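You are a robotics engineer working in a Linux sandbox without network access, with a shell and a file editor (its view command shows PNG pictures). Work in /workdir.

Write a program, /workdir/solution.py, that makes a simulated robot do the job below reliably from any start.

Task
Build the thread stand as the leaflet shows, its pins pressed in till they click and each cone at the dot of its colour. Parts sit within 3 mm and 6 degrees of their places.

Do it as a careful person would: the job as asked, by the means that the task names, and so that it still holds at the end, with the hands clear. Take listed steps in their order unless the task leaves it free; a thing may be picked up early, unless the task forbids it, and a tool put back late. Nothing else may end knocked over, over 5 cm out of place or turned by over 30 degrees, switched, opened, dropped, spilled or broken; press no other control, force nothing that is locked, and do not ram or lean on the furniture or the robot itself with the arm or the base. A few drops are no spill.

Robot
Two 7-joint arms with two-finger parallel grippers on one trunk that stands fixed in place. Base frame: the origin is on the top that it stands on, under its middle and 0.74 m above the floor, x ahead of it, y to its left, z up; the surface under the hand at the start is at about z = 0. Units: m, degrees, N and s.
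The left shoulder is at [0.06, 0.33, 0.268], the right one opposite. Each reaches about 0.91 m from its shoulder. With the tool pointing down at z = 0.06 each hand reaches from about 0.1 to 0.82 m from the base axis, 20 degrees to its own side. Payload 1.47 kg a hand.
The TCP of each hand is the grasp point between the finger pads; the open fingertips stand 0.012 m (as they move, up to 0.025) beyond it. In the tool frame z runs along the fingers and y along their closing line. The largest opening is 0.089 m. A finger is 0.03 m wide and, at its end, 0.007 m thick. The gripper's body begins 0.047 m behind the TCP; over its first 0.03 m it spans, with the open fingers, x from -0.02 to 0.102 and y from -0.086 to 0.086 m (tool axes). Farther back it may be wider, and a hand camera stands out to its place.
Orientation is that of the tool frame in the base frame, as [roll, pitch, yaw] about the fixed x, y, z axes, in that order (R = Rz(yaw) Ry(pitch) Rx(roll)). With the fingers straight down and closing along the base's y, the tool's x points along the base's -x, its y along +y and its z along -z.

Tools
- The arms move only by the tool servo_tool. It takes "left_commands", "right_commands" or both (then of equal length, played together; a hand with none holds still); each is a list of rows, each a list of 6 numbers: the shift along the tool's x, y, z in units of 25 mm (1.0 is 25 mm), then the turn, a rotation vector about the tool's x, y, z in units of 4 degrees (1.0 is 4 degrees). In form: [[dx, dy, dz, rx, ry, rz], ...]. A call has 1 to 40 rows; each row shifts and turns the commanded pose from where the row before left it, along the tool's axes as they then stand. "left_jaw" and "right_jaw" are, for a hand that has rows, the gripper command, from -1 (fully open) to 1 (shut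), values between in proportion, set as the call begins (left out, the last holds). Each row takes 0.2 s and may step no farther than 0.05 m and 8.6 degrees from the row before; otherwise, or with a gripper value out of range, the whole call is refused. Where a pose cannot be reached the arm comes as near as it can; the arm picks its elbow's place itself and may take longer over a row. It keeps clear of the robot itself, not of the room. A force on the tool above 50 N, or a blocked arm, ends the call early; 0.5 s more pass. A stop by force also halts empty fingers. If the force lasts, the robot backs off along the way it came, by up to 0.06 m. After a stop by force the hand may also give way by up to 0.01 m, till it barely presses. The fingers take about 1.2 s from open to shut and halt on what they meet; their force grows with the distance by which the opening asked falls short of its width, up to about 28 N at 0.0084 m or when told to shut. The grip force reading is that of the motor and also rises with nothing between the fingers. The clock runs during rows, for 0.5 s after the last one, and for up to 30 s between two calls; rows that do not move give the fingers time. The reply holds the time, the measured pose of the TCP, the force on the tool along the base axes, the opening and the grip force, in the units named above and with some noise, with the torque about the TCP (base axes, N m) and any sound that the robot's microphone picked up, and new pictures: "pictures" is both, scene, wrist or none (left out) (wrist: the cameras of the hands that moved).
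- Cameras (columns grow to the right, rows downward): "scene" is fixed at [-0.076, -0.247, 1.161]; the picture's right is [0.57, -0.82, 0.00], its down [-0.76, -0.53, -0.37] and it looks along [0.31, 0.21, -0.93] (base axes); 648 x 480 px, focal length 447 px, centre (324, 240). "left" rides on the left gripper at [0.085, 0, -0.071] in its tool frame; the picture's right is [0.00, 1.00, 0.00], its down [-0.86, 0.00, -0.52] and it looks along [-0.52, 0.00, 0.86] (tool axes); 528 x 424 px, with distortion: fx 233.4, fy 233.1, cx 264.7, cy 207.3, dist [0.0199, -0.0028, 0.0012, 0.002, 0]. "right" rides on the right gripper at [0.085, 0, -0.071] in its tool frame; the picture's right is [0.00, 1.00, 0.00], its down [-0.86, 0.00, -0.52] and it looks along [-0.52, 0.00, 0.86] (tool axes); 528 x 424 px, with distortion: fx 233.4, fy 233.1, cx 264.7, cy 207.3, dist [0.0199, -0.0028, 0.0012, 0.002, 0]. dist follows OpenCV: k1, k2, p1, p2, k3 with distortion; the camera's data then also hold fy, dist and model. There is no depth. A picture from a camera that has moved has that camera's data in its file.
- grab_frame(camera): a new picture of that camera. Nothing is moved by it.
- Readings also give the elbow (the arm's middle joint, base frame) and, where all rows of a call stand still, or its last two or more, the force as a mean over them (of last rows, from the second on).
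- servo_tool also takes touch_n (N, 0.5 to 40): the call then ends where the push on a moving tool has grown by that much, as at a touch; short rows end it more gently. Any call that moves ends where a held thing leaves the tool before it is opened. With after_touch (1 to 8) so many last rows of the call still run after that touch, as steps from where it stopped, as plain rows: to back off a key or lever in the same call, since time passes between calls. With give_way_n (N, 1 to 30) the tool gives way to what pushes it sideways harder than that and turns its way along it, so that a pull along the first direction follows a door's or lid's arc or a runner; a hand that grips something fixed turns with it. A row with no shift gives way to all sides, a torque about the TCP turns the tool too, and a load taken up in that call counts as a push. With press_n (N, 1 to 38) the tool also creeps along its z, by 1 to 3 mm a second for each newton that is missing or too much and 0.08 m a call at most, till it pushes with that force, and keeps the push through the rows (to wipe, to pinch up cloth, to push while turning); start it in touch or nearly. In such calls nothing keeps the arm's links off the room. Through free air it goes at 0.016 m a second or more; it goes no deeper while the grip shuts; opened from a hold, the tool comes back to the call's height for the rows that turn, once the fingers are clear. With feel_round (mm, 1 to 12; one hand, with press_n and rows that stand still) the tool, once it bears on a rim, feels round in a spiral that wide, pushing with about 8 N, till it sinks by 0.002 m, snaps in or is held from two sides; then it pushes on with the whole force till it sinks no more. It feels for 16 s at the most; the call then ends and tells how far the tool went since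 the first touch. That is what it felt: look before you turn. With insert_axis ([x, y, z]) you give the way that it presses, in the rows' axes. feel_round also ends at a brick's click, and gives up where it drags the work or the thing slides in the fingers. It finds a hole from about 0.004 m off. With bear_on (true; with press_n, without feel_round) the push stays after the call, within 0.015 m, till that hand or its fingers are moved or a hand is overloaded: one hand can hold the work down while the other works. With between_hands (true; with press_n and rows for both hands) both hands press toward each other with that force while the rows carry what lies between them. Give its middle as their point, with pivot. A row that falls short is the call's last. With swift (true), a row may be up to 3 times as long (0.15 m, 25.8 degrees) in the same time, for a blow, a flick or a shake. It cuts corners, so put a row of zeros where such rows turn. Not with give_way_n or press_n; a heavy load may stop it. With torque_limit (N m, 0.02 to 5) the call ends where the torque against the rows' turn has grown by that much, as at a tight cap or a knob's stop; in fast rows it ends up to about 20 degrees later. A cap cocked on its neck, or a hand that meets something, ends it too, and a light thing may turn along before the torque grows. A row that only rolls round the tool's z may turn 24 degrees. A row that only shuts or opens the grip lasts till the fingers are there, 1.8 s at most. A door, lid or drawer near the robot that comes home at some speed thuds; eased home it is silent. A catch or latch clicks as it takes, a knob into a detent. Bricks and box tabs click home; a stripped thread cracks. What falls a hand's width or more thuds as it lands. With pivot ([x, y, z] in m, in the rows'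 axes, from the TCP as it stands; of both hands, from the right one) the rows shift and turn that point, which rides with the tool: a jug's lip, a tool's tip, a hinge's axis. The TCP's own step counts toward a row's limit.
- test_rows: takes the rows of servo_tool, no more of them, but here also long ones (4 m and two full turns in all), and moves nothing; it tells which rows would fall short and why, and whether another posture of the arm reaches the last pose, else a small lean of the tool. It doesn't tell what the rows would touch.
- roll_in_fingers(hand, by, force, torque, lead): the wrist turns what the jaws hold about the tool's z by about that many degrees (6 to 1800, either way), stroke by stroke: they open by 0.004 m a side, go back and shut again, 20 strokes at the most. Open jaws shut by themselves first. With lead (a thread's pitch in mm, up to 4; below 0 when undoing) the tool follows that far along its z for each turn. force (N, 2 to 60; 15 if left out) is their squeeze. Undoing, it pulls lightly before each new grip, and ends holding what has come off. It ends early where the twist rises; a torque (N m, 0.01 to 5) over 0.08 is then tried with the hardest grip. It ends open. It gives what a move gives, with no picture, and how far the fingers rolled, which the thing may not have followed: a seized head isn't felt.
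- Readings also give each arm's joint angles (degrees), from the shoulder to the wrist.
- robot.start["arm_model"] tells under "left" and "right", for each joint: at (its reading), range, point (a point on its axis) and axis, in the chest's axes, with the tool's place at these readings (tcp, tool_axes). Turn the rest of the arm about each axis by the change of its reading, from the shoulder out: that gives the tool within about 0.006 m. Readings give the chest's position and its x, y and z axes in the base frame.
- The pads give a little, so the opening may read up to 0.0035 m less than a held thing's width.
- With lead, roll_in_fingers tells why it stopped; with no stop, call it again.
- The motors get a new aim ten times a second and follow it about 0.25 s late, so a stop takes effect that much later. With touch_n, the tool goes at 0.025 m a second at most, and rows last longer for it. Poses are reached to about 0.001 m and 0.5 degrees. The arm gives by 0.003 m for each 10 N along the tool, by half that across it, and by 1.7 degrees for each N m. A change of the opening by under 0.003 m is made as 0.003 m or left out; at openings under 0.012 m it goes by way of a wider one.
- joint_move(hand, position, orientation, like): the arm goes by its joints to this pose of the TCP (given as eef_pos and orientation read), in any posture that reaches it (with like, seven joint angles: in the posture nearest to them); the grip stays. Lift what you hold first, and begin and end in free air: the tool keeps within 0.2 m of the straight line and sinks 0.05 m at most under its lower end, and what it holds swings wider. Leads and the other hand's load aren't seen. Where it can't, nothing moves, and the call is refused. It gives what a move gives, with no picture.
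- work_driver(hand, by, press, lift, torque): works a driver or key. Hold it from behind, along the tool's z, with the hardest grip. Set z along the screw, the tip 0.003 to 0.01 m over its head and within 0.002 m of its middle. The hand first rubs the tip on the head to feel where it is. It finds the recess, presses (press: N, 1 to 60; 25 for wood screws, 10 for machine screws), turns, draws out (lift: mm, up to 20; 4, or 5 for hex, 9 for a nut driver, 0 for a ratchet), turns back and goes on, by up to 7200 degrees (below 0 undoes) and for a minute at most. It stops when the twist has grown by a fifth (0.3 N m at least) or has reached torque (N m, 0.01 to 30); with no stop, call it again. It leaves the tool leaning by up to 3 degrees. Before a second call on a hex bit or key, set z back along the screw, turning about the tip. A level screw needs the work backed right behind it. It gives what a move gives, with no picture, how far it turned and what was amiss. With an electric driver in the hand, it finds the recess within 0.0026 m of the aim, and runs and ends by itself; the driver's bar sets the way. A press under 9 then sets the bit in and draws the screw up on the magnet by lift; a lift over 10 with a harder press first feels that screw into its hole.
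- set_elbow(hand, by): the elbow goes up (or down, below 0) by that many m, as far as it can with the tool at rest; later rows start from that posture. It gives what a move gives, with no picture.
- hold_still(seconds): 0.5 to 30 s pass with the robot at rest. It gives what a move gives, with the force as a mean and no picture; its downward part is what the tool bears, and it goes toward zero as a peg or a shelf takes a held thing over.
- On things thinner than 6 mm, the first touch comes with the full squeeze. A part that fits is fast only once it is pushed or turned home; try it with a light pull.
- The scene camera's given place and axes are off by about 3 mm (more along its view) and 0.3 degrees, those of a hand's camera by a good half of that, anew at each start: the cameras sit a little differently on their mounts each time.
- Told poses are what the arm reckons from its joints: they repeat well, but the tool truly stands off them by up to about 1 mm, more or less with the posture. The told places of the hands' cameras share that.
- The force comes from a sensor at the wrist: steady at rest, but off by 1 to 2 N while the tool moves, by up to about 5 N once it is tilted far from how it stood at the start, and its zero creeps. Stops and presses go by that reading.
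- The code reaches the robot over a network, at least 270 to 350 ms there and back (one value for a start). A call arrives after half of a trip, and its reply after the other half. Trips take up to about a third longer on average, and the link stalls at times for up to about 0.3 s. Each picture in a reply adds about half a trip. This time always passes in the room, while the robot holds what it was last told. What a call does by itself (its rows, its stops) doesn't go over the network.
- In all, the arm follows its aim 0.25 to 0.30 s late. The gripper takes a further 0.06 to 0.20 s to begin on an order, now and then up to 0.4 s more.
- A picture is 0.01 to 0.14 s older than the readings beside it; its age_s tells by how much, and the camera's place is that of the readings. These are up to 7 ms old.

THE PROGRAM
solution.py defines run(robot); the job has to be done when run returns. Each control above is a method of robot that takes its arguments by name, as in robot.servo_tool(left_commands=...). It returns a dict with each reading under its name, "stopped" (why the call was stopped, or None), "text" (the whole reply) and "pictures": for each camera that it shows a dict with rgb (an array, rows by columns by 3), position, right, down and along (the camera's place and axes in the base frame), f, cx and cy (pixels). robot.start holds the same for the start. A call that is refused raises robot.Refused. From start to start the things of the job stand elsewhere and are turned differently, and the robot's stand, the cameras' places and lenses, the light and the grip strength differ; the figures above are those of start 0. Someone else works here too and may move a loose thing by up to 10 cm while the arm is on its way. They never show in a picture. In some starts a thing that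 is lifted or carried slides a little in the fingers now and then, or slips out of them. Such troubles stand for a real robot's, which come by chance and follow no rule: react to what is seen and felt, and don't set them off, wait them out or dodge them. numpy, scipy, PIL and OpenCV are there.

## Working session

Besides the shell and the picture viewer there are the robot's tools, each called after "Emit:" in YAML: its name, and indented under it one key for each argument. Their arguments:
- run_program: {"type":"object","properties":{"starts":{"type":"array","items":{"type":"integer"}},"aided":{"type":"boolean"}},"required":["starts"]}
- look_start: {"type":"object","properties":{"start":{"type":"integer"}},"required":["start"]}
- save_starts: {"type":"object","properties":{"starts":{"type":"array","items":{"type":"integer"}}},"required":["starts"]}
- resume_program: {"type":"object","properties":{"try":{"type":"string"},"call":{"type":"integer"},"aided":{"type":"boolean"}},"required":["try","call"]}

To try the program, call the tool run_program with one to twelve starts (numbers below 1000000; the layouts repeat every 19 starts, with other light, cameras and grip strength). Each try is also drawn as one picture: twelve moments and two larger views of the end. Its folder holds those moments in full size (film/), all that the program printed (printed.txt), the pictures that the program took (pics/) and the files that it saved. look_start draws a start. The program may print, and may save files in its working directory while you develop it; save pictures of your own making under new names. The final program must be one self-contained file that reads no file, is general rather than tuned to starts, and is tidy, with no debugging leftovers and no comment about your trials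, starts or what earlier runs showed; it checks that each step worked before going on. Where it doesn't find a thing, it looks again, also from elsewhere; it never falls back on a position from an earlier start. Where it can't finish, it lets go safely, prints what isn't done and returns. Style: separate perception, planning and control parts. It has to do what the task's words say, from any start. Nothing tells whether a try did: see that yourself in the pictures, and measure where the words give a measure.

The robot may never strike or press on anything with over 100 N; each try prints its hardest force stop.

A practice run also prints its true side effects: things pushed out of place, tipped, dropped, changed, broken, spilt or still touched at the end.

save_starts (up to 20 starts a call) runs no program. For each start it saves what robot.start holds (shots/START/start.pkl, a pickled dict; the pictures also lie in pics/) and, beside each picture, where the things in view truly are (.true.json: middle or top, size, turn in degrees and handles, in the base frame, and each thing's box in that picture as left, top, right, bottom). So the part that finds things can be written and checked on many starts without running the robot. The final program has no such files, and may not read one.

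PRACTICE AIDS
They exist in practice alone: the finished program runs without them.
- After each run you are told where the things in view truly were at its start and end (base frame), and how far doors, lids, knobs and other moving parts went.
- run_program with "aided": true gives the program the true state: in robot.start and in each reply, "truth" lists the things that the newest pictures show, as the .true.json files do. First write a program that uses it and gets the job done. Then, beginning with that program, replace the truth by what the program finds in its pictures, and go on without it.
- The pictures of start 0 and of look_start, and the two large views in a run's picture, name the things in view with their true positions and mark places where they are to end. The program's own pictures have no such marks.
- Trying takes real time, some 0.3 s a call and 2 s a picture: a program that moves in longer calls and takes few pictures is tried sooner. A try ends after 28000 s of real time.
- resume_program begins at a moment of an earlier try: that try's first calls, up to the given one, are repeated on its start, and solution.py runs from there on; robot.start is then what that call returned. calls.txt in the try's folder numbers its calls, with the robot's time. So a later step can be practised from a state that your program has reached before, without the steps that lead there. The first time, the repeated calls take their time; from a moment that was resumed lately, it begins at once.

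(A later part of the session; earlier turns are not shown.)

```bash
cd /workdir; ls; ls dev; wc -l dev/p*.py
```

```text
dev
pics
runs
shots
solution.py
start0
view
cam.py
dbg.py
ed.py
final.py
hull.py
kin0.py
lay.py
mk.sh
mont.py
old3
p0_head.py
p1_geom.py
p2_arm.py
p3a_view.py
p3b_parts.py
p3c_find.py
p3d_scene.py
p4_plan.py
p4b_grips.py
p5_control.py
p5b_crew.py
p6_survey.py
p7_job.py
py
rect.py
rp.py
t1.py
t2.py
trace.py
vt.py
x1.py
xlib.py
xlib2.py
xlib3.py
     5 dev/p0_head.py
   142 dev/p1_geom.py
   195 dev/p2_arm.py
   306 dev/p3a_view.py
   160 dev/p3b_parts.py
   155 dev/p3c_find.py
   192 dev/p3d_scene.py
   236 dev/p4_plan.py
   234 dev/p4b_grips.py
   143 dev/p5_control.py
   144 dev/p5b_crew.py
   108 dev/p6_survey.py
   312 dev/p7_job.py
  2332 total
```

```bash
cd /workdir/dev; cat p0_head.py p1_geom.py p2_arm.py
```

```text
"""Builds the thread stand: pins, felt pads, cone holders, cones, mast and guide.

Perception fits edge models of the parts to the hand cameras' pictures. Planning picks grips,
postures and paths that keep clear of the scene. Control runs them by feel, and checks each step.
"""
import itertools
from dataclasses import dataclass, replace

import cv2
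import numpy as np
from scipy import ndimage
from scipy.spatial.transform import Rotation

# =====================================================================================
# Geometry helpers
# =====================================================================================

EX, EY, EZ = np.eye(3)
FLIP = np.diag([1.0, -1.0, -1.0])
HANDS = ("left", "right")


def vec(*values):
    return np.array(values, float)


def unit(v):
    v = np.asarray(v, float)
    return v / np.maximum(np.linalg.norm(v, axis=-1, keepdims=True), 1e-12)


def norm(v):
    return float(np.linalg.norm(v))


def _turn(angle, i, j):
    c, s = np.cos(angle), np.sin(angle)
    out = np.zeros(np.shape(angle) + (3, 3))
    out[..., 3 - i - j, 3 - i - j] = 1
    out[..., i, i] = out[..., j, j] = c
    out[..., j, i], out[..., i, j] = s, -s
    return out


def rot_x(angle):
    return _turn(angle, 1, 2)


def rot_y(angle):
    return _turn(angle, 2, 0)


def rot_z(angle):
    return _turn(angle, 0, 1)


def rot_of(rotvec):
    return cv2.Rodrigues(np.asarray(rotvec, float))[0]


def rotvec_of(matrix):
    return Rotation.from_matrix(matrix).as_rotvec()


def rot_between(a, b):
    """The smallest rotation that takes direction a to direction b."""
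    axis = np.cross(unit(a), unit(b))
    if norm(axis) < 1e-9 and np.dot(a, b) < 0:
        return rot_of(np.pi * unit(np.cross(a, EX if abs(unit(a)[0]) < 0.9 else EY)))
    return rot_of(unit(axis) * np.arctan2(norm(axis), unit(a) @ unit(b)))


def angle_between(a, b):
    return float(np.degrees(np.arccos(np.clip(unit(a) @ unit(b), -1, 1))))


class Pose:
    """A rigid placement: position p and rotation matrix R."""

    def __init__(self, p=(0, 0, 0), R=None):
        self.p = np.array(p, float)
        self.R = np.eye(3) if R is None else np.array(R, float)

    def __matmul__(self, other):
        if isinstance(other, Pose):
            return Pose(self.p + self.R @ other.p, self.R @ other.R)
        return np.asarray(other, float) @ self.R.T + self.p

    def inv(self):
        return Pose(-self.R.T @ self.p, self.R.T)

    def shifted(self, d):
        return Pose(self.p + d, self.R)

    def raised(self, dz):
        return self.shifted(EZ * dz)

    def toward(self, other, t):
        turn = rot_of(t * rotvec_of(self.R.T @ other.R))
        return Pose(self.p + t * (other.p - self.p), self.R @ turn)

    def turn_to(self, other):
        return np.degrees(norm(rotvec_of(self.R.T @ other.R)))

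    @property
    def axis(self):
        return self.R[:, 2]

    @property
    def yaw(self):
        return float(np.arctan2(self.R[1, 0], self.R[0, 0]))


def tool_down(heading, lean=0.0):
    """Tool orientation with the camera on the side `heading` (degrees about z).

    A positive lean tips the hand away from that side, which lifts the camera."""
    return rot_z(np.radians(heading)) @ FLIP @ rot_y(np.radians(lean))


@dataclass
class Solid:
    """A box with half sizes `half`; its upright edges are rounded by `corner`."""
    pose: Pose
    half: np.ndarray
    corner: float = 0.0

    def distance(self, points):
        local = np.abs((points - self.pose.p) @ self.pose.R) - self.half
        flat = local[:, :2] + self.corner
        side = np.hypot(*np.maximum(flat, 0).T) + np.minimum(flat.max(1), 0) - self.corner
        return (np.hypot(np.maximum(side, 0), np.maximum(local[:, 2], 0))
                + np.minimum(np.maximum(side, local[:, 2]), 0))

    def moved(self, pose):
        return Solid(pose @ self.pose, self.half, self.corner)


def block(low, high):
    low, high = vec(*low), vec(*high)
    return Solid(Pose((low + high) / 2), (high - low) / 2)


def drum(radius, bottom, top, at=(0, 0)):
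    return Solid(Pose((*at, (bottom + top) / 2)), vec(radius, radius, (top - bottom) / 2), radius)


# =====================================================================================
# Robot model: kinematics and hull
# =====================================================================================

SHOULDER = {"left": vec(0.06, 0.33, 0.268), "right": vec(0.06, -0.33, 0.268)}
JOINT_SIGN = {"left": vec(-1, 1, -1, -1, -1, 1, -1), "right": vec(1, 1, 1, -1, 1, 1, 1)}
JOINT_ZERO = vec(0, 0, 0, 180, 0, 0, 0)
JOINT_LOW = np.radians([-175, -116, -175, -1, -175, -95, -175])
JOINT_HIGH = np.radians([175, 118, 175, 183, 175, 178, 175])
JOINT_COST = vec(1.0, 1.5, 1.0, 1.0, 0.6, 0.6, 0.35)
UPPER_ARM, FOREARM, WRIST = vec(0.0525, 0, 0.293), vec(0.0775, 0, -0.3425), vec(0.076, 0, -0.247)
FULL_OPENING = 0.0889
CAMERA_AT = vec(0.085, 0, -0.071)
CAMERA_LOOKS = vec(-0.5187, 0, 0.855)

# Capsules (link, end, end, radius) of the right arm; the left arm is its mirror image.
LINK_CAPSULES = (
    (0, (0, 0, -0.22), (0, 0, 0), 0.05),
    (1, (0, 0, 0), (0, 0.075, 0), 0.05),
    (1, (0, 0.075, 0.03), (0, 0.075, 0.11), 0.049),
    (1, (0, 0.04, 0.115), (0, 0, 0.115), 0.051),
    (1, (0, 0, 0.15), (0, 0, 0.19), 0.049),
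    (2, (-0.0525, 0, -0.07), (0, 0.015, 0), 0.048),
    (2, (0, -0.05, 0), (0, -0.02, 0), 0.048),
    (3, (0, -0.078, 0), (0.0775, -0.07, -0.085), 0.048),
    (3, (0.0775, -0.035, -0.087), (0.0775, 0, -0.09), 0.048),
    (3, (0.0775, 0, -0.12), (0.0775, 0, -0.17), 0.045),
    (4, (0, -0.005, 0.15), (0, -0.055, 0.08), 0.036),
    (4, (0, -0.058, 0.055), (0, -0.065, 0), 0.036),
    (4, (0, -0.04, 0), (0, -0.02, 0), 0.04),
    (5, (0, 0, 0), (0.076, 0, 0), 0.043),
    (5, (0.076, 0, -0.025), (0.076, 0, -0.075), 0.043),
    (5, (0.025, 0, -0.015), (0.05, 0, -0.03), 0.04),
)
# Pairs of links that can meet, and the room that the robot keeps between them.
LINK_PAIRS = {(0, 3): 0.014, (0, 4): 0.014, (0, 5): 0.02, (0, 6): 0.022, (1, 4): 0.014, (1, 5): 0.014,
              (1, 6): 0.014, (2, 5): 0.014, (2, 6): 0.014, (3, 6): 0.014, (4, 6): 0.014}


def beads(a, b, radius, gap=None):
    """Spheres (x, y, z, radius) along a segment."""
    a, b = vec(*a), vec(*b)
    count = int(np.ceil(norm(b - a) / (gap or 0.75 * radius))) + 1
    return np.column_stack([np.linspace(a, b, count), np.full(count, radius)])


def link_spheres(hand):
    mirror = vec(1, -1 if hand == "left" else 1, 1, 1)
    return [np.vstack([beads(a, b, r) for k, a, b, r in LINK_CAPSULES if k == link]) * mirror
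            for link in range(6)]


LINK_SPHERES = {hand: link_spheres(hand) for hand in HANDS}


def fingertip(opening):
    """How far the fingertips stand beyond the TCP at an opening."""
    return 0.055 * np.cos(np.arcsin((opening / 2 - 0.009) / 0.055)) - 0.0299


def hand_spheres(opening):
    """The gripper and its camera as spheres in the tool frame."""
    tip, half = fingertip(opening), opening / 2
    parts = [beads((0, 0, -0.15), (0, 0, -0.115), 0.039),
             beads((0, -0.022, -0.1), (0, 0.022, -0.1), 0.033),
             beads((0, -0.03, -0.073), (0, 0.03, -0.073), 0.027),
             beads((0.022, -0.04, -0.0555), (0.022, 0.04, -0.0555), 0.0095, 0.01),
             beads((-0.04, 0, -0.11), (-0.04, 0, -0.095), 0.024),
             beads((0.04, 0, -0.115), (0.075, 0, -0.092), 0.011),
             beads((0.092, 0, -0.082), (0.092, 0, -0.082), 0.023)]
    for s in (-1, 1):
        for x in (-0.0115, 0, 0.0115):
            y = s * (half + 0.0035)
            parts.append(beads((x, y, tip - 0.0035), (x, y, tip - 0.009), 0.0036, 0.006))
        for x in (-0.009, 0.009):
            y = s * (half + 0.007)
            parts.append(beads((x, y, tip - 0.017), (x, y, tip - 0.036), 0.007, 0.01))
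            parts.append(beads((1.6 * x, s * 0.041, -0.059), (1.6 * x, s * 0.041, -0.059), 0.012))
        knuckle = (0, s * (half + 0.034), tip - 0.076)
        parts.append(beads((0, s * (half + 0.013), tip - 0.048), knuckle, 0.013, 0.012))
        parts.append(beads(knuckle, (0, s * 0.045, -0.087), 0.011, 0.014)[1:])
    return np.vstack(parts)


def joints_from(hand, reading):
    return np.radians(JOINT_SIGN[hand] * np.array(reading) + JOINT_ZERO)


def joints_as_read(hand, q):
    return (np.degrees(q) - JOINT_ZERO) * JOINT_SIGN[hand]


def link_frames(hand, q):
    """(origin, axes) of the seven links, the last being the tool, for postures q[..., 7]."""
    q = np.asarray(q)
    shoulder = np.broadcast_to(SHOULDER[hand], q.shape[:-1] + (3,))
    r1 = rot_z(q[..., 0])
    r2 = r1 @ rot_y(q[..., 1])
    r3 = r2 @ rot_z(q[..., 2])
    r4 = r3 @ rot_y(-q[..., 3])
    r5 = r4 @ rot_z(-q[..., 4])
    r6 = r5 @ rot_y(q[..., 5])
    elbow = shoulder + r3 @ UPPER_ARM
    wrist = elbow + r4 @ FOREARM
    return [(shoulder, r1), (shoulder, r2), (elbow, r3), (elbow, r4), (wrist, r5), (wrist, r6),
            (wrist + r6 @ WRIST, r6 @ rot_z(-q[..., 6]) @ FLIP)]


def tool_pose(hand, q):
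    return Pose(*link_frames(hand, q)[-1])


def postures_alike(hand, a, b):
    """Whether two postures put the arm in the same place, whatever their joint angles."""
    (_, _, elbows, _, wrists, _, tools) = link_frames(hand, np.array([a, b]))
    apart = [norm(origins[0] - origins[1]) for origins, _ in (elbows, wrists, tools)]
    return max(apart[:2]) < 0.03 and apart[2] < 0.003 and np.abs(tools[1][0] - tools[1][1]).max() < 0.03


def jacobian(hand, q):
    frames = link_frames(hand, q)
    tcp = frames[-1][0]
    columns = []
    for (origin, axes), k, sign in zip(frames, (2, 1, 2, 1, 2, 1, 2), (1, 1, 1, -1, -1, 1, 1)):
        axis = sign * axes[..., k]
        columns.append(np.concatenate([np.cross(axis, tcp - origin), 0.25 * axis], -1))
    return np.stack(columns, -1)


def limit_margin(q):
    return np.minimum(q - JOINT_LOW, JOINT_HIGH - q).min(-1)


def postures_for(hand, pose, step=6.0):
    """All postures that reach a tool pose, sampled over the last joint (closed form)."""
    q7 = np.radians(np.arange(-170, 171, step))
    r6 = pose.R @ FLIP @ rot_z(q7)
    reach = pose.p - r6 @ WRIST - SHOULDER[hand]
    la, lb = norm(UPPER_ARM), norm(FOREARM)
    cosine = ((reach ** 2).sum(1) - la ** 2 - lb ** 2) / (2 * la * lb)
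    straight = np.arctan2(UPPER_ARM[2], UPPER_ARM[0]) - np.arctan2(FOREARM[2], FOREARM[0])
    q4 = straight - np.arccos(np.clip(cosine, -1, 1))
    bend = rot_y(-q4)
    u3 = unit(UPPER_ARM + bend @ FOREARM)
    v3 = np.cross(EY, u3)
    u, pitch_axis = unit(reach), r6[:, :, 1]
    along = (u * pitch_axis).sum(1)
    e1 = unit(pitch_axis - along[:, None] * u)
    c = -(bend[:, :, 2] * u3).sum(1) * along / (
        (bend[:, :, 2] * v3).sum(1) * np.sqrt(np.maximum(1 - along ** 2, 1e-12)) + 1e-12)
    valid = (np.abs(cosine) < 1) & (np.abs(c) <= 1)
    s = np.sqrt(np.maximum(1 - c ** 2, 0))
    local = np.stack([u3, np.broadcast_to(EY, u3.shape), v3], 1)
    found = []
    for side in (1, -1):
        v = c[:, None] * e1 + side * s[:, None] * np.cross(u, e1)
        r3 = np.stack([u, np.cross(u, v), v], 2) @ local
        rest = (r3 @ bend).transpose(0, 2, 1) @ r6
        q5, q6 = np.arctan2(rest[:, 0, 1], rest[:, 1, 1]), np.arctan2(-rest[:, 2, 0], rest[:, 2, 2])
        for flip in (1, -1):
            q1 = np.arctan2(flip * r3[:, 1, 2], flip * r3[:, 0, 2])
            q2 = flip * np.arccos(np.clip(r3[:, 2, 2], -1, 1))
            q3 = np.arctan2(flip * r3[:, 2, 1], -flip * r3[:, 2, 0])
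            found.append(np.stack([q1, q2, q3, q4, q5, q6, q7], 1)[valid])
    found = np.vstack(found)
    return found[limit_margin(found) > np.radians(4)]


def follow(hand, q, pose, rounds=4):
    """Postures that reach a pose from postures q[n, 7] by least joint motion, and what they miss by."""
    for _ in range(rounds + 1):
        p, axes = link_frames(hand, q)[-1]
        turn = 0.5 * np.cross(axes, pose.R, axisa=-2, axisb=-2).sum(-2)
        error = np.concatenate([pose.p - p, 0.25 * turn], -1)
        missed, reached = np.linalg.norm(error, axis=-1), q
        jac = jacobian(hand, q)
        jac_t = np.swapaxes(jac, -1, -2)
        q = q + (jac_t @ np.linalg.solve(jac @ jac_t + 1e-5 * np.eye(6), error[..., None]))[..., 0]
    return reached, missed


def placed_spheres(hand, q, tool):
    """The spheres of each link in the base frame, for postures q[n, 7]."""
    return [(origin[:, None] + local[:, :3] @ axes.transpose(0, 2, 1), local[:, 3])
            for (origin, axes), local in zip(link_frames(hand, q), LINK_SPHERES[hand] + [tool])]


def arm_spheres(hand, q, tool):
    return np.vstack([np.column_stack([centres[0], radii]) for centres, radii in placed_spheres(hand, q[None], tool)])


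def moved_spheres(pose, spheres):
    return np.column_stack([pose @ spheres[:, :3], spheres[:, 3]])
```

```bash
cd /workdir/dev; cat p3a_view.py p3b_parts.py
```

```text
# =====================================================================================
# Perception: pictures, outlines and their fit
# =====================================================================================


class View:
    """One picture with the camera that took it; `spheres` is the robot, which hides a part of it."""

    def __init__(self, picture, spheres, mount=None, tint=1.0):
        axes = np.column_stack([picture["right"], picture["down"], picture["along"]])
        u, _, vt = np.linalg.svd(axes)
        self.told = Pose(picture["position"], u @ vt)
        self.pose = self.told @ (mount or Pose())
        self.tint = tint
        self.focal = vec(picture["f"], picture.get("fy", picture["f"]))
        self.centre = vec(picture["cx"], picture["cy"])
        self.dist = np.array(picture.get("dist", np.zeros(5)), float)
        self.rgb = cv2.GaussianBlur(np.asarray(picture["rgb"], np.float32), (0, 0), 0.6)
        self.height, self.width = self.rgb.shape[:2]
        self.hidden_beyond = self._depth_of(spheres)
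        self.clear = cv2.erode(np.isinf(self.hidden_beyond).astype(np.uint8), np.ones((5, 5)), borderValue=0)

    def _depth_of(self, spheres):
        depths = (spheres[:, :3] - self.pose.p) @ self.pose.axis
        order = [k for k in np.argsort(-depths) if depths[k] > 1.5 * spheres[k, 3]]
        centres, radii = spheres[order, None, :3], spheres[order, 3]
        sight = unit(centres - self.pose.p)
        side = unit(np.cross(sight, self.pose.R[:, 1]))
        turn = np.linspace(0, 2 * np.pi, 12, endpoint=False)[:, None]
        rims = centres + (radii[:, None, None] + 0.002) * (np.cos(turn) * side + np.sin(turn) * np.cross(sight, side))
        image = np.full((self.height, self.width), np.inf, np.float32)
        for outline, depth in zip(self.project(rims), depths[order] - radii):
            if outline.min() > -900:
                cv2.fillConvexPoly(image, outline.round().astype(np.int32), float(depth))
        return image

    def project(self, points, pose=None):
        pose = pose or self.pose
        local = (np.asarray(points) - pose.p) @ pose.R
        depth = np.maximum(local[..., 2], 1e-4)
        x, y = local[..., 0] / depth, local[..., 1] / depth
        k1, k2, p1, p2, k3 = self.dist
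        r2 = np.minimum(x * x + y * y, 4.0)
        gain = 1 + r2 * (k1 + r2 * (k2 + r2 * k3))
        uv = np.stack([x * gain + 2 * p1 * x * y + p2 * (r2 + 2 * x * x),
                       y * gain + 2 * p2 * x * y + p1 * (r2 + 2 * y * y)], -1) * self.focal + self.centre
        return np.where((r2 < 4.0)[..., None], uv, -1000.0)

    def shows(self, points, uv=None, border=3):
        """Which points lie in the picture and are not hidden by the own hand."""
        uv = self.project(points) if uv is None else uv
        inside = ((uv > border) & (uv < vec(self.width, self.height) - 1 - border)).all(-1)
        column = np.clip(uv[..., 0], 0, self.width - 1).astype(np.intp)
        row = np.clip(uv[..., 1], 0, self.height - 1).astype(np.intp)
        return inside & ((points - self.pose.p) @ self.pose.axis < self.hidden_beyond[row, column])

    def colours(self, uv):
        grid = np.asarray(uv, np.float32).reshape(-1, uv.shape[-2], 2)
        out = cv2.remap(self.rgb, grid[..., 0], grid[..., 1], cv2.INTER_CUBIC, borderMode=cv2.BORDER_REPLICATE)
        return out.reshape(uv.shape[:-1] + (3,))


ANY = vec(0, 0, 0)
BRIGHT = vec(1, 1, 1) / np.sqrt(3)
DARK = -BRIGHT
WARM = vec(1, 0, -1) / np.sqrt(2)


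@dataclass
class Outline:
    """Sample points on the edges of a part, in the part's frame.

    A point with a `radius` lies on the axis of a round body and stands for one of its two flanks.
    Other points are seen when one of their two `faces` is; `tone` is how the inner side differs."""
    point: np.ndarray
    along: np.ndarray
    outward: np.ndarray
    faces: np.ndarray
    radius: np.ndarray
    taper: np.ndarray
    tone: np.ndarray

    def _columns(self):
        return [self.point, self.along, self.outward, self.faces, self.radius, self.taper, self.tone]

    def __add__(self, other):
        return Outline(*[np.concatenate(pair) for pair in zip(self._columns(), other._columns())])

    def __getitem__(self, chosen):
        return Outline(*[column[chosen] for column in self._columns()])

    def __len__(self):
        return len(self.point)

    def moved(self, pose):
        turned = [column @ pose.R.T for column in (self.along, self.outward, self.faces)]
        return Outline(pose @ self.point, *turned, self.radius, self.taper, self.tone)

    def seen_from(self, eye):
        """(points, tangents, outward directions, visibility) for eyes [..., 3] in the part's frame."""
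        sight = np.asarray(eye)[..., None, :] - self.point
        towards = unit(sight)
        facing = np.maximum((towards * self.faces[:, 0]).sum(-1), (towards * self.faces[:, 1]).sum(-1)) > 0.08
        is_flank = self.radius != 0
        if not is_flank.any():
            return [np.broadcast_to(a, sight.shape) for a in (self.point, self.along, self.outward)] + [facing]
        height = (sight * self.along).sum(-1)
        radial = sight - height[..., None] * self.along
        cosine = (np.abs(self.radius) - self.taper * height) / np.maximum(np.linalg.norm(radial, axis=-1), 1e-9)
        sine = np.sign(self.radius) * np.sqrt(np.maximum(1 - cosine ** 2, 0))
        radial = unit(radial)
        normal = cosine[..., None] * radial + sine[..., None] * np.cross(self.along, radial)
        return (self.point + np.abs(self.radius)[:, None] * normal, self.along - self.taper[:, None] * normal,
                np.where(is_flank[:, None], normal, self.outward), np.where(is_flank, np.abs(cosine) < 0.85, facing))


def _outline(point, along, outward, face_a, face_b, tone, radius=0.0, taper=0.0):
    point, along, outward, face_a, face_b, tone = np.broadcast_arrays(point, along, outward, face_a, face_b, tone)
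    count = len(point)
    return Outline(point, along, outward, np.stack([face_a, face_b], 1), np.zeros(count) + radius,
                   np.zeros(count) + taper, tone)


def ring(radius, z, count, tone=ANY, face=1, wall=None, at=(0, 0)):
    """A circle on a face that looks up (1) or down (-1); with `wall`, also seen with a wall of that taper."""
    turn = (np.arange(count) + 0.5) * 2 * np.pi / count
    out = np.column_stack([np.cos(turn), np.sin(turn), np.zeros(count)])
    side = face * EZ if wall is None else unit(out + wall * EZ)
    return _outline(vec(*at, z) + radius * out, np.cross(EZ, out), out, face * EZ, side, tone)


def disc_edge(radius, thickness, count, tone, is_hole=False):
    """Where a flat disc, or the hole through it, stands against what lies behind."""
    top, bottom = ring(radius, thickness, count, tone), ring(radius, 0, count, tone)
    wall = (-1 if is_hole else 1) * top.outward[:, None].repeat(2, 1)
    top.faces, bottom.faces = unit(0.1 * EZ - wall), wall
    return top + bottom


def flanks(low, high, count, tone=ANY):
    """Both flanks of a round body about z, from (radius, z) low to (radius, z) high."""
    share = np.tile((np.arange(count) + 0.5) / count, 2)
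    radius = (low[0] + share * (high[0] - low[0])) * np.repeat([1, -1], count)
    points = np.outer(low[1] + share * (high[1] - low[1]), EZ)
    return _outline(points, EZ, EX, EZ, EZ, tone, radius, (low[0] - high[0]) / (high[1] - low[1]))


def crease(a, b, count, face_a, face_b, tone=ANY, outward=None):
    share = ((np.arange(count) + 0.5) / count)[:, None]
    a, b = vec(*a), vec(*b)
    outward = face_a + face_b if outward is None else outward
    return _outline(a + share * (b - a), unit(b - a), outward, face_a, face_b, tone)


def box_edges(low, high, counts, tone=ANY):
    """The twelve edges of a box, with counts[k] points on those along axis k."""
    corners, parts = np.array([low, high], float), []
    for k in range(3):
        i, j = (k + 1) % 3, (k + 2) % 3
        for si, sj in itertools.product((0, 1), repeat=2):
            ends = corners.copy()
            ends[:, i], ends[:, j] = corners[si, i], corners[sj, j]
            if counts[k]:
                parts.append(crease(*ends, counts[k], (2 * si - 1) * np.eye(3)[i], (2 * sj - 1) * np.eye(3)[j], tone))
    return sum(parts[1:], parts[0])


def hidden_by(solids, eye, points, slack=0.002):
    """Which points have one of the solids between them and the eye."""
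    hidden = np.zeros(len(points), bool)
    sight = eye - points
    length = np.linalg.norm(sight, axis=1)
    sight = sight / length[:, None]
    for solid in solids:
        gone = np.clip(((solid.pose.p - points) * sight).sum(1) - norm(solid.half), 0.004, length)
        active = np.flatnonzero(np.linalg.norm(np.cross(solid.pose.p - points, sight), axis=1) < norm(solid.half))
        for _ in range(14):
            if not len(active):
                break
            distance = solid.distance(points[active] + gone[active, None] * sight[active])
            hidden[active[distance < slack]] = True
            gone[active] += distance
            active = active[(distance >= slack) & (gone[active] < length[active])]
    return hidden


def behind_spheres(spheres, eye, points):
    """Which points have one of the spheres between them and the eye."""
    sight, centres = (eye - points)[:, None], spheres[:, :3] - points[:, None]
    share = np.clip((centres * sight).sum(-1) / (sight ** 2).sum(-1), 0, 1)
    return (np.linalg.norm(centres - share[..., None] * sight, axis=-1) < spheres[:, 3]).any(1)


@dataclass
class Matches:
    """Outline points of a part and where their edges were found in one view."""
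    view: View
    points: np.ndarray
    normals: np.ndarray
    found: np.ndarray
    weights: np.ndarray

    def misses(self, pose, camera=None):
        return ((self.view.project(pose @ self.points, camera) - self.found) * self.normals).sum(1)


def match_edges(view, outline, pose, reach, screens=()):
    """Looks across each visible outline point, up to `reach` pixels, for the picture's edge."""
    points, along, outward, visible = outline.seen_from(pose.inv() @ view.pose.p)
    world = pose @ points
    visible = visible & view.shows(world)
    if screens and visible.any():
        visible[visible] = ~hidden_by(screens, view.pose.p, world[visible])
    if not visible.any():
        return None
    points, along, outward, tone = points[visible], along[visible], outward[visible], outline.tone[visible]
    uv = view.project(world[visible])
    tangent = unit(view.project(pose @ (points + 5e-4 * along)) - uv)
    normal = tangent[:, ::-1] * vec(1, -1)
    normal *= np.where(((view.project(pose @ (points + 5e-4 * outward)) - uv) * normal).sum(1) < 0, -1, 1)[:, None]
    steps = np.arange(-np.ceil(reach) - 1.5, np.ceil(reach) + 1.6, 0.5)
    line = uv[:, None] + steps[:, None] * normal[:, None]
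    colour = np.mean([view.colours(line + shift * tangent[:, None]) for shift in (-1.0, 0.0, 1.0)], 0)
    fall = (colour[:, :-2] - colour[:, 2:]) / (colour.mean((1, 2))[:, None, None] + 25)
    steps = steps[1:-1]
    strength = np.where(tone.any(1)[:, None], (fall * tone[:, None]).sum(-1), np.linalg.norm(fall, axis=-1))
    before, here, after = strength[:, :-2], strength[:, 1:-1], strength[:, 2:]
    rank = np.where((here >= before) & (here > after), here * np.exp(-(steps[1:-1] / reach) ** 2), 0)
    rows, best = np.arange(len(uv)), rank.argmax(1)
    a, b, c = before[rows, best], here[rows, best], after[rows, best]
    offset = steps[1:-1][best] + 0.25 * np.clip((a - c) / np.minimum(a - 2 * b + c, -1e-9), -1, 1)
    weights = np.where(rank[rows, best] > 0, np.clip((b - 0.012) / 0.05, 0, 1), 0)
    return Matches(view, points, normal, uv + offset[:, None] * normal, weights)


@dataclass
class Fit:
    """A fitted pose, how many outline points were in view, and the share of them that found its edge."""
    pose: Pose
    seen: int = 0
    support: float = 0.0


def nudged(pose, change, frame=None):
    """A pose shifted by change[:3] and turned by change[3:], about the origin and axes of `frame`."""
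    frame = frame or Pose(pose.p)
    return frame @ Pose(change[:3], rot_of(change[3:])) @ frame.inv() @ pose


def solve_robustly(misses, weights, change, play, tolerance):
    """Gauss-Newton steps on misses(change) in pixels, with `play` as the prior spread of each term."""
    free = np.flatnonzero(play > 0)
    for _ in range(3):
        miss = misses(change)
        slope = np.column_stack([(misses(change + 1e-5 * np.eye(len(change))[k]) - miss) / 1e-5 for k in free])
        trust = weights / (1 + (miss / tolerance) ** 2) ** 2 / 0.5 ** 2
        normal = slope.T @ (slope * trust[:, None]) + np.diag(play[free] ** -2.0)
        change = change.copy()
        change[free] -= np.linalg.solve(normal, slope.T @ (trust * miss) + change[free] / play[free] ** 2)
    return change


def agreement(misses, weights):
    return float(np.mean(weights * np.exp(-0.5 * (misses / 0.8) ** 2)))


def fit_outline(views, outline, pose, play, frame, reaches, screens=()):
    """Fits a part's pose to the views; `play` is its prior spread in shift and turn (see nudged)."""
    change = np.zeros(6)
    for reach in reaches:
        current = nudged(pose, change, frame)
        sets = [m for m in (match_edges(view, outline, current, reach, screens) for view in views) if m]
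        if not sets:
            return Fit(pose)
        weights = np.concatenate([m.weights for m in sets])

        def misses(c):
            moved = nudged(pose, c, frame)
            return np.concatenate([m.misses(moved) for m in sets])

        change = solve_robustly(misses, weights, change, play, 0.6 * reach)
    return Fit(nudged(pose, change, frame), len(weights), agreement(misses(change), weights))


def fit_mount(views, outline, pose):
    """How a hand's camera sits off its told place, from several views of one resting part.

    Returns the camera's offset and the part's fit."""
    play = vec(0.01, 0.01, 0.001, 0, 0, 0.03, 0.002, 0.002, 0.003, 0.003, 0.003, 0.003)
    change = np.zeros(12)
    for reach in (7, 5, 3, 2, 1.5):
        for view in views:
            view.pose = view.told @ nudged(Pose(), change[6:])
        sets = [m for m in (match_edges(view, outline, nudged(pose, change[:6]), reach) for view in views) if m]
        if not sets:
            return Pose(), Fit(pose)
        weights = np.concatenate([m.weights for m in sets])

        def misses(c):
            moved, mount = nudged(pose, c[:6]), nudged(Pose(), c[6:])
            return np.concatenate([m.misses(moved, m.view.told @ mount) for m in sets])

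        change = solve_robustly(misses, weights, change, play, 0.6 * reach)
    return nudged(Pose(), change[6:]), Fit(nudged(pose, change[:6]), len(weights), agreement(misses(change), weights))


# =====================================================================================
# Perception: the parts and the boards that they come on
# =====================================================================================

STATIONS = (-0.135, -0.055, 0.055, 0.135)
DOT_Y, PLATE_TOP, BOSS_TOP, SOCKET_TOP, BOARD_TOP = -0.048, 0.017, 0.029, 0.047, 0.009


def joined(outlines):
    outlines = list(outlines)
    return sum(outlines[1:], outlines[0])


def rim(low, high, z, counts, tone=ANY, face=1):
    """The four edges of a level rectangle."""
    (x0, y0), (x1, y1), up = low, high, face * EZ
    return joined([crease((x0, y0, z), (x1, y0, z), counts[0], up, up, tone, -EY),
                   crease((x0, y1, z), (x1, y1, z), counts[0], up, up, tone, EY),
                   crease((x0, y0, z), (x0, y1, z), counts[1], up, up, tone, -EX),
                   crease((x1, y0, z), (x1, y1, z), counts[1], up, up, tone, EX)])


def on_its_side(height, middle, slope=0.0):
    """Rest of a part whose axis lies along -x, its point at `middle` being `height` over the top."""
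    return Pose((0, 0, height), rot_y(-np.pi / 2 - slope)) @ Pose((0, 0, -middle))


@dataclass(eq=False)
class Kind:
    """A kind of thing. Its frame lies in the middle of its foot, with z up as it is built in."""
    name: str
    outline: Outline
    solids: list
    rests: dict
    height: float = 0.0
    is_round: bool = False
    hull: np.ndarray = None
    cell: float = 0.0015

    @property
    def radius(self):
        return max(norm(s.half[:2]) if not s.corner else s.corner for s in self.solids)


PIN = Kind(
    "spool pin",
    flanks((0.0045, 0.014), (0.0045, 0.093), 12) + flanks((0.0038, 0.002), (0.0038, 0.011), 3)
    + ring(0.0027, 0.097, 6) + ring(0.0033, 0.0, 10, face=-1, wall=0),
    [drum(0.0045, 0, 0.097)], {"lying": on_its_side(0.0045, 0.0485)}, 0.097, True,
    beads((0, 0, 0.004), (0, 0, 0.093), 0.005, 0.008))

PAD = Kind(
    "felt pad",
    disc_edge(0.0279, 0.008, 32, DARK) + disc_edge(0.0085, 0.008, 12, BRIGHT, is_hole=True),
    [drum(0.027, 0, 0.008)], {"standing": Pose()}, 0.008, True,
    np.array([(0.022 * np.cos(a), 0.022 * np.sin(a), 0.004, 0.006) for a in np.arange(16) * np.pi / 8]))

HOLDER = Kind(
    "cone holder",
    ring(0.0143, 0.04, 20, BRIGHT) + ring(0.0048, 0.04, 12, DARK) + flanks((0.0185, 0.002), (0.0146, 0.038), 5)
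    + ring(0.0187, 0.0, 20, face=-1, wall=0.1),
    [drum(0.0195, 0, 0.02), drum(0.0172, 0.02, 0.04)],
    {"standing": Pose(), "lying": on_its_side(0.016, 0.02, 0.105), "upside down": Pose((0, 0, 0.04), FLIP)},
    0.04, True, np.array([(0, 0, 0.012, 0.0215), (0, 0, 0.028, 0.018)]))

CONE = Kind(
    "cone",
    ring(0.011, 0.11, 16, wall=0) + ring(0.0072, 0.11, 14, DARK) + ring(0.0188, 0.099, 20, wall=0.1)
    + flanks((0.0272, 0.014), (0.019, 0.097), 12) + ring(0.0255, 0.0, 20, face=-1, wall=0.1),
    [drum(0.028, 0, 0.035), drum(0.0255, 0.035, 0.068), drum(0.0222, 0.068, 0.1), drum(0.0115, 0.1, 0.11)],
    {"standing": Pose(), "lying": on_its_side(0.0225, 0.055, 0.095)}, 0.11, True,
    np.array([(0, 0, z, 0.0295 - 0.1 * z) for z in (0.018, 0.036, 0.054, 0.072, 0.092)]
             + [(0.02 * np.cos(a), 0.02 * np.sin(a), 0.006, 0.008) for a in np.arange(10) * np.pi / 5]))

THREAD = joined(ring(0.0286 - 0.099 * z, z, 10, face=0, wall=0.1) for z in (0.03, 0.055, 0.08))

MAST = Kind(
    "mast", box_edges((-0.004, -0.008, 0), (0.004, 0.008, 0.2), (2, 3, 14)),
    [block((-0.004, -0.008, 0), (0.004, 0.008, 0.2))],
    {"lying": on_its_side(0.004, 0.1), "on edge": on_its_side(0.008, 0.1) @ Pose(R=rot_z(np.pi / 2))},
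    0.2, False, beads((0, 0, 0.008), (0, 0, 0.192), 0.009, 0.01), 0.002)

GUIDE = Kind(
    "guide",
    box_edges((-0.148, -0.0125, 0.018), (0.148, 0.0125, 0.026), (16, 3, 0))
    + joined(ring(0.0052, 0.0265, 8, WARM, at=(x, 0)) for x in STATIONS)
    + rim((-0.0085, -0.0125), (0.0085, 0.0125), 0, (2, 3), face=-1)
    + rim((-0.0048, -0.0088), (0.0048, 0.0088), 0, (2, 3), face=-1),
    [block((-0.148, -0.0125, 0.018), (0.148, 0.0125, 0.027)), block((-0.0085, -0.0125, 0), (0.0085, 0.0125, 0.018))],
    {"standing": Pose(), "upside down": Pose((0, 0, 0.0265), FLIP),
     "on edge": Pose((0, 0.013, 0.0125), rot_x(np.pi / 2))}, 0.026, False,
    np.vstack([beads((-0.142, y, 0.022), (0.142, y, 0.022), 0.008, 0.014) for y in (-0.006, 0.006)]
              + [beads((0, -0.004, 0.009), (0, 0.004, 0.009), 0.011)]), 0.003)

DOT_EDGES = joined(ring(0.011, PLATE_TOP, 24, DARK, at=(x, DOT_Y)) for x in STATIONS)
BOSS_HOLES = joined(ring(0.00407, BOSS_TOP, 10, DARK, at=(x, 0)) for x in STATIONS)
PLATE_COLOUR = np.float32([1.0, 0.98, 0.89])
PLATE_FACE = joined(ring(0.015, PLATE_TOP, 6, at=(x, 0.03)) for x in STATIONS)
DOTS = [ring(0.005, PLATE_TOP, 8, at=(x, DOT_Y)) for x in STATIONS]
BASE = Kind(
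    "base", DOT_EDGES + rim((-0.1725, -0.066), (0.1725, 0.054), PLATE_TOP, (16, 6), BRIGHT),
    [block((-0.1725, -0.066, 0), (0.1725, 0.054, PLATE_TOP)), block((-0.0085, -0.0125, 0), (0.0085, 0.0125, SOCKET_TOP))]
    + [drum(0.007, 0, BOSS_TOP, (x, 0)) for x in STATIONS], {"standing": Pose()}, cell=0.004)

BOARD_EDGES = rim((-0.16, -0.135), (0.16, 0.135), BOARD_TOP, (20, 16), WARM)
BOARD_SLAB = block((-0.16, -0.135, 0), (0.16, 0.135, BOARD_TOP))
PIN_BOARD = Kind(
    "pin board", BOARD_EDGES + rim((0.12, -0.1175), (0.15, 0.1175), 0.038, (2, 14)),
    [BOARD_SLAB, block((0.12, -0.1175, 0), (0.15, 0.1175, 0.038))], {"standing": Pose()}, cell=0.004)
CONE_BOARD = Kind(
    "cone board", BOARD_EDGES + rim((0.11, 0.0055), (0.14, 0.0345), 0.038, (2, 2)),
    [BOARD_SLAB, block((0.11, 0.005, 0), (0.14, 0.035, 0.04))]
    + [block((x - 0.006, -0.123, 0), (x + 0.006, -0.079, 0.03)) for x in (-0.075, 0.075)],
    {"standing": Pose()}, cell=0.004)
SLOTS = {PIN: (PIN_BOARD, [Pose((0.135, y, BOARD_TOP)) for y in (-0.1005, -0.0335, 0.0335, 0.1005)]),
         MAST: (CONE_BOARD, [Pose((0.125, 0.02, BOARD_TOP), rot_z(np.pi / 2))])}
NEEDED = {PIN: 4, PAD: 4, HOLDER: 4, CONE: 4, MAST: 1, GUIDE: 1}

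TABLE = block((-2, -2, -1), (2, 2, 0))
AROUND_PIN_BOARD = [
    block((-2, 0.3, -1), (2, 2, 2)),  # side wall
    block((0.435, -2, -1), (2, 2, 2)),  # front wall
    Solid(Pose((0.295, 0.045, 0.125), rot_y(0.55)), vec(0.02, 0.22, 0.165)),  # leaflet
    block((0.185, -0.465, 0), (0.435, -0.165, 0.11))]  # tub
HEAD_POST = ([drum(0.05, 0, 0.09, (0.003, 0)), block((-0.13, -0.031, 0.088), (0.076, 0.031, 0.118)),
              Solid(Pose((-0.0925, 0, 0.425), rot_y(-0.291)), vec(0.03, 0.03, 0.34), 0.03),
              drum(0.11, 0.69, 0.91, (-0.16, 0))])
COLUMNS = [drum(0.064, 0, 0.02, SHOULDER[hand][:2]) for hand in HANDS]


def rest_match(kind, rest, pose):
    """How nearly a pose has the same side up as a rest: 1 if just so."""
    up, wanted = pose.R[2], kind.rests[rest].R[2]
    if kind.is_round:
        return up[2] * wanted[2] + norm(up[:2]) * norm(wanted[:2])
    return up[2] * wanted[2] + np.abs(up[:2]) @ np.abs(wanted[:2])


@dataclass(eq=False)
class Thing:
    """A thing as it was last seen."""
    kind: Kind
    pose: Pose
    rest: str = "standing"
    support: float = 0.0
    seen: int = 0
    hue: float = None

    @property
    def middle(self):
        return self.pose @ vec(0, 0, self.kind.height / 2)

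    @property
    def solids(self):
        return [solid.moved(self.pose) for solid in self.kind.solids]

    def placed(self, frame):
        return replace(self, pose=frame @ self.pose)
```

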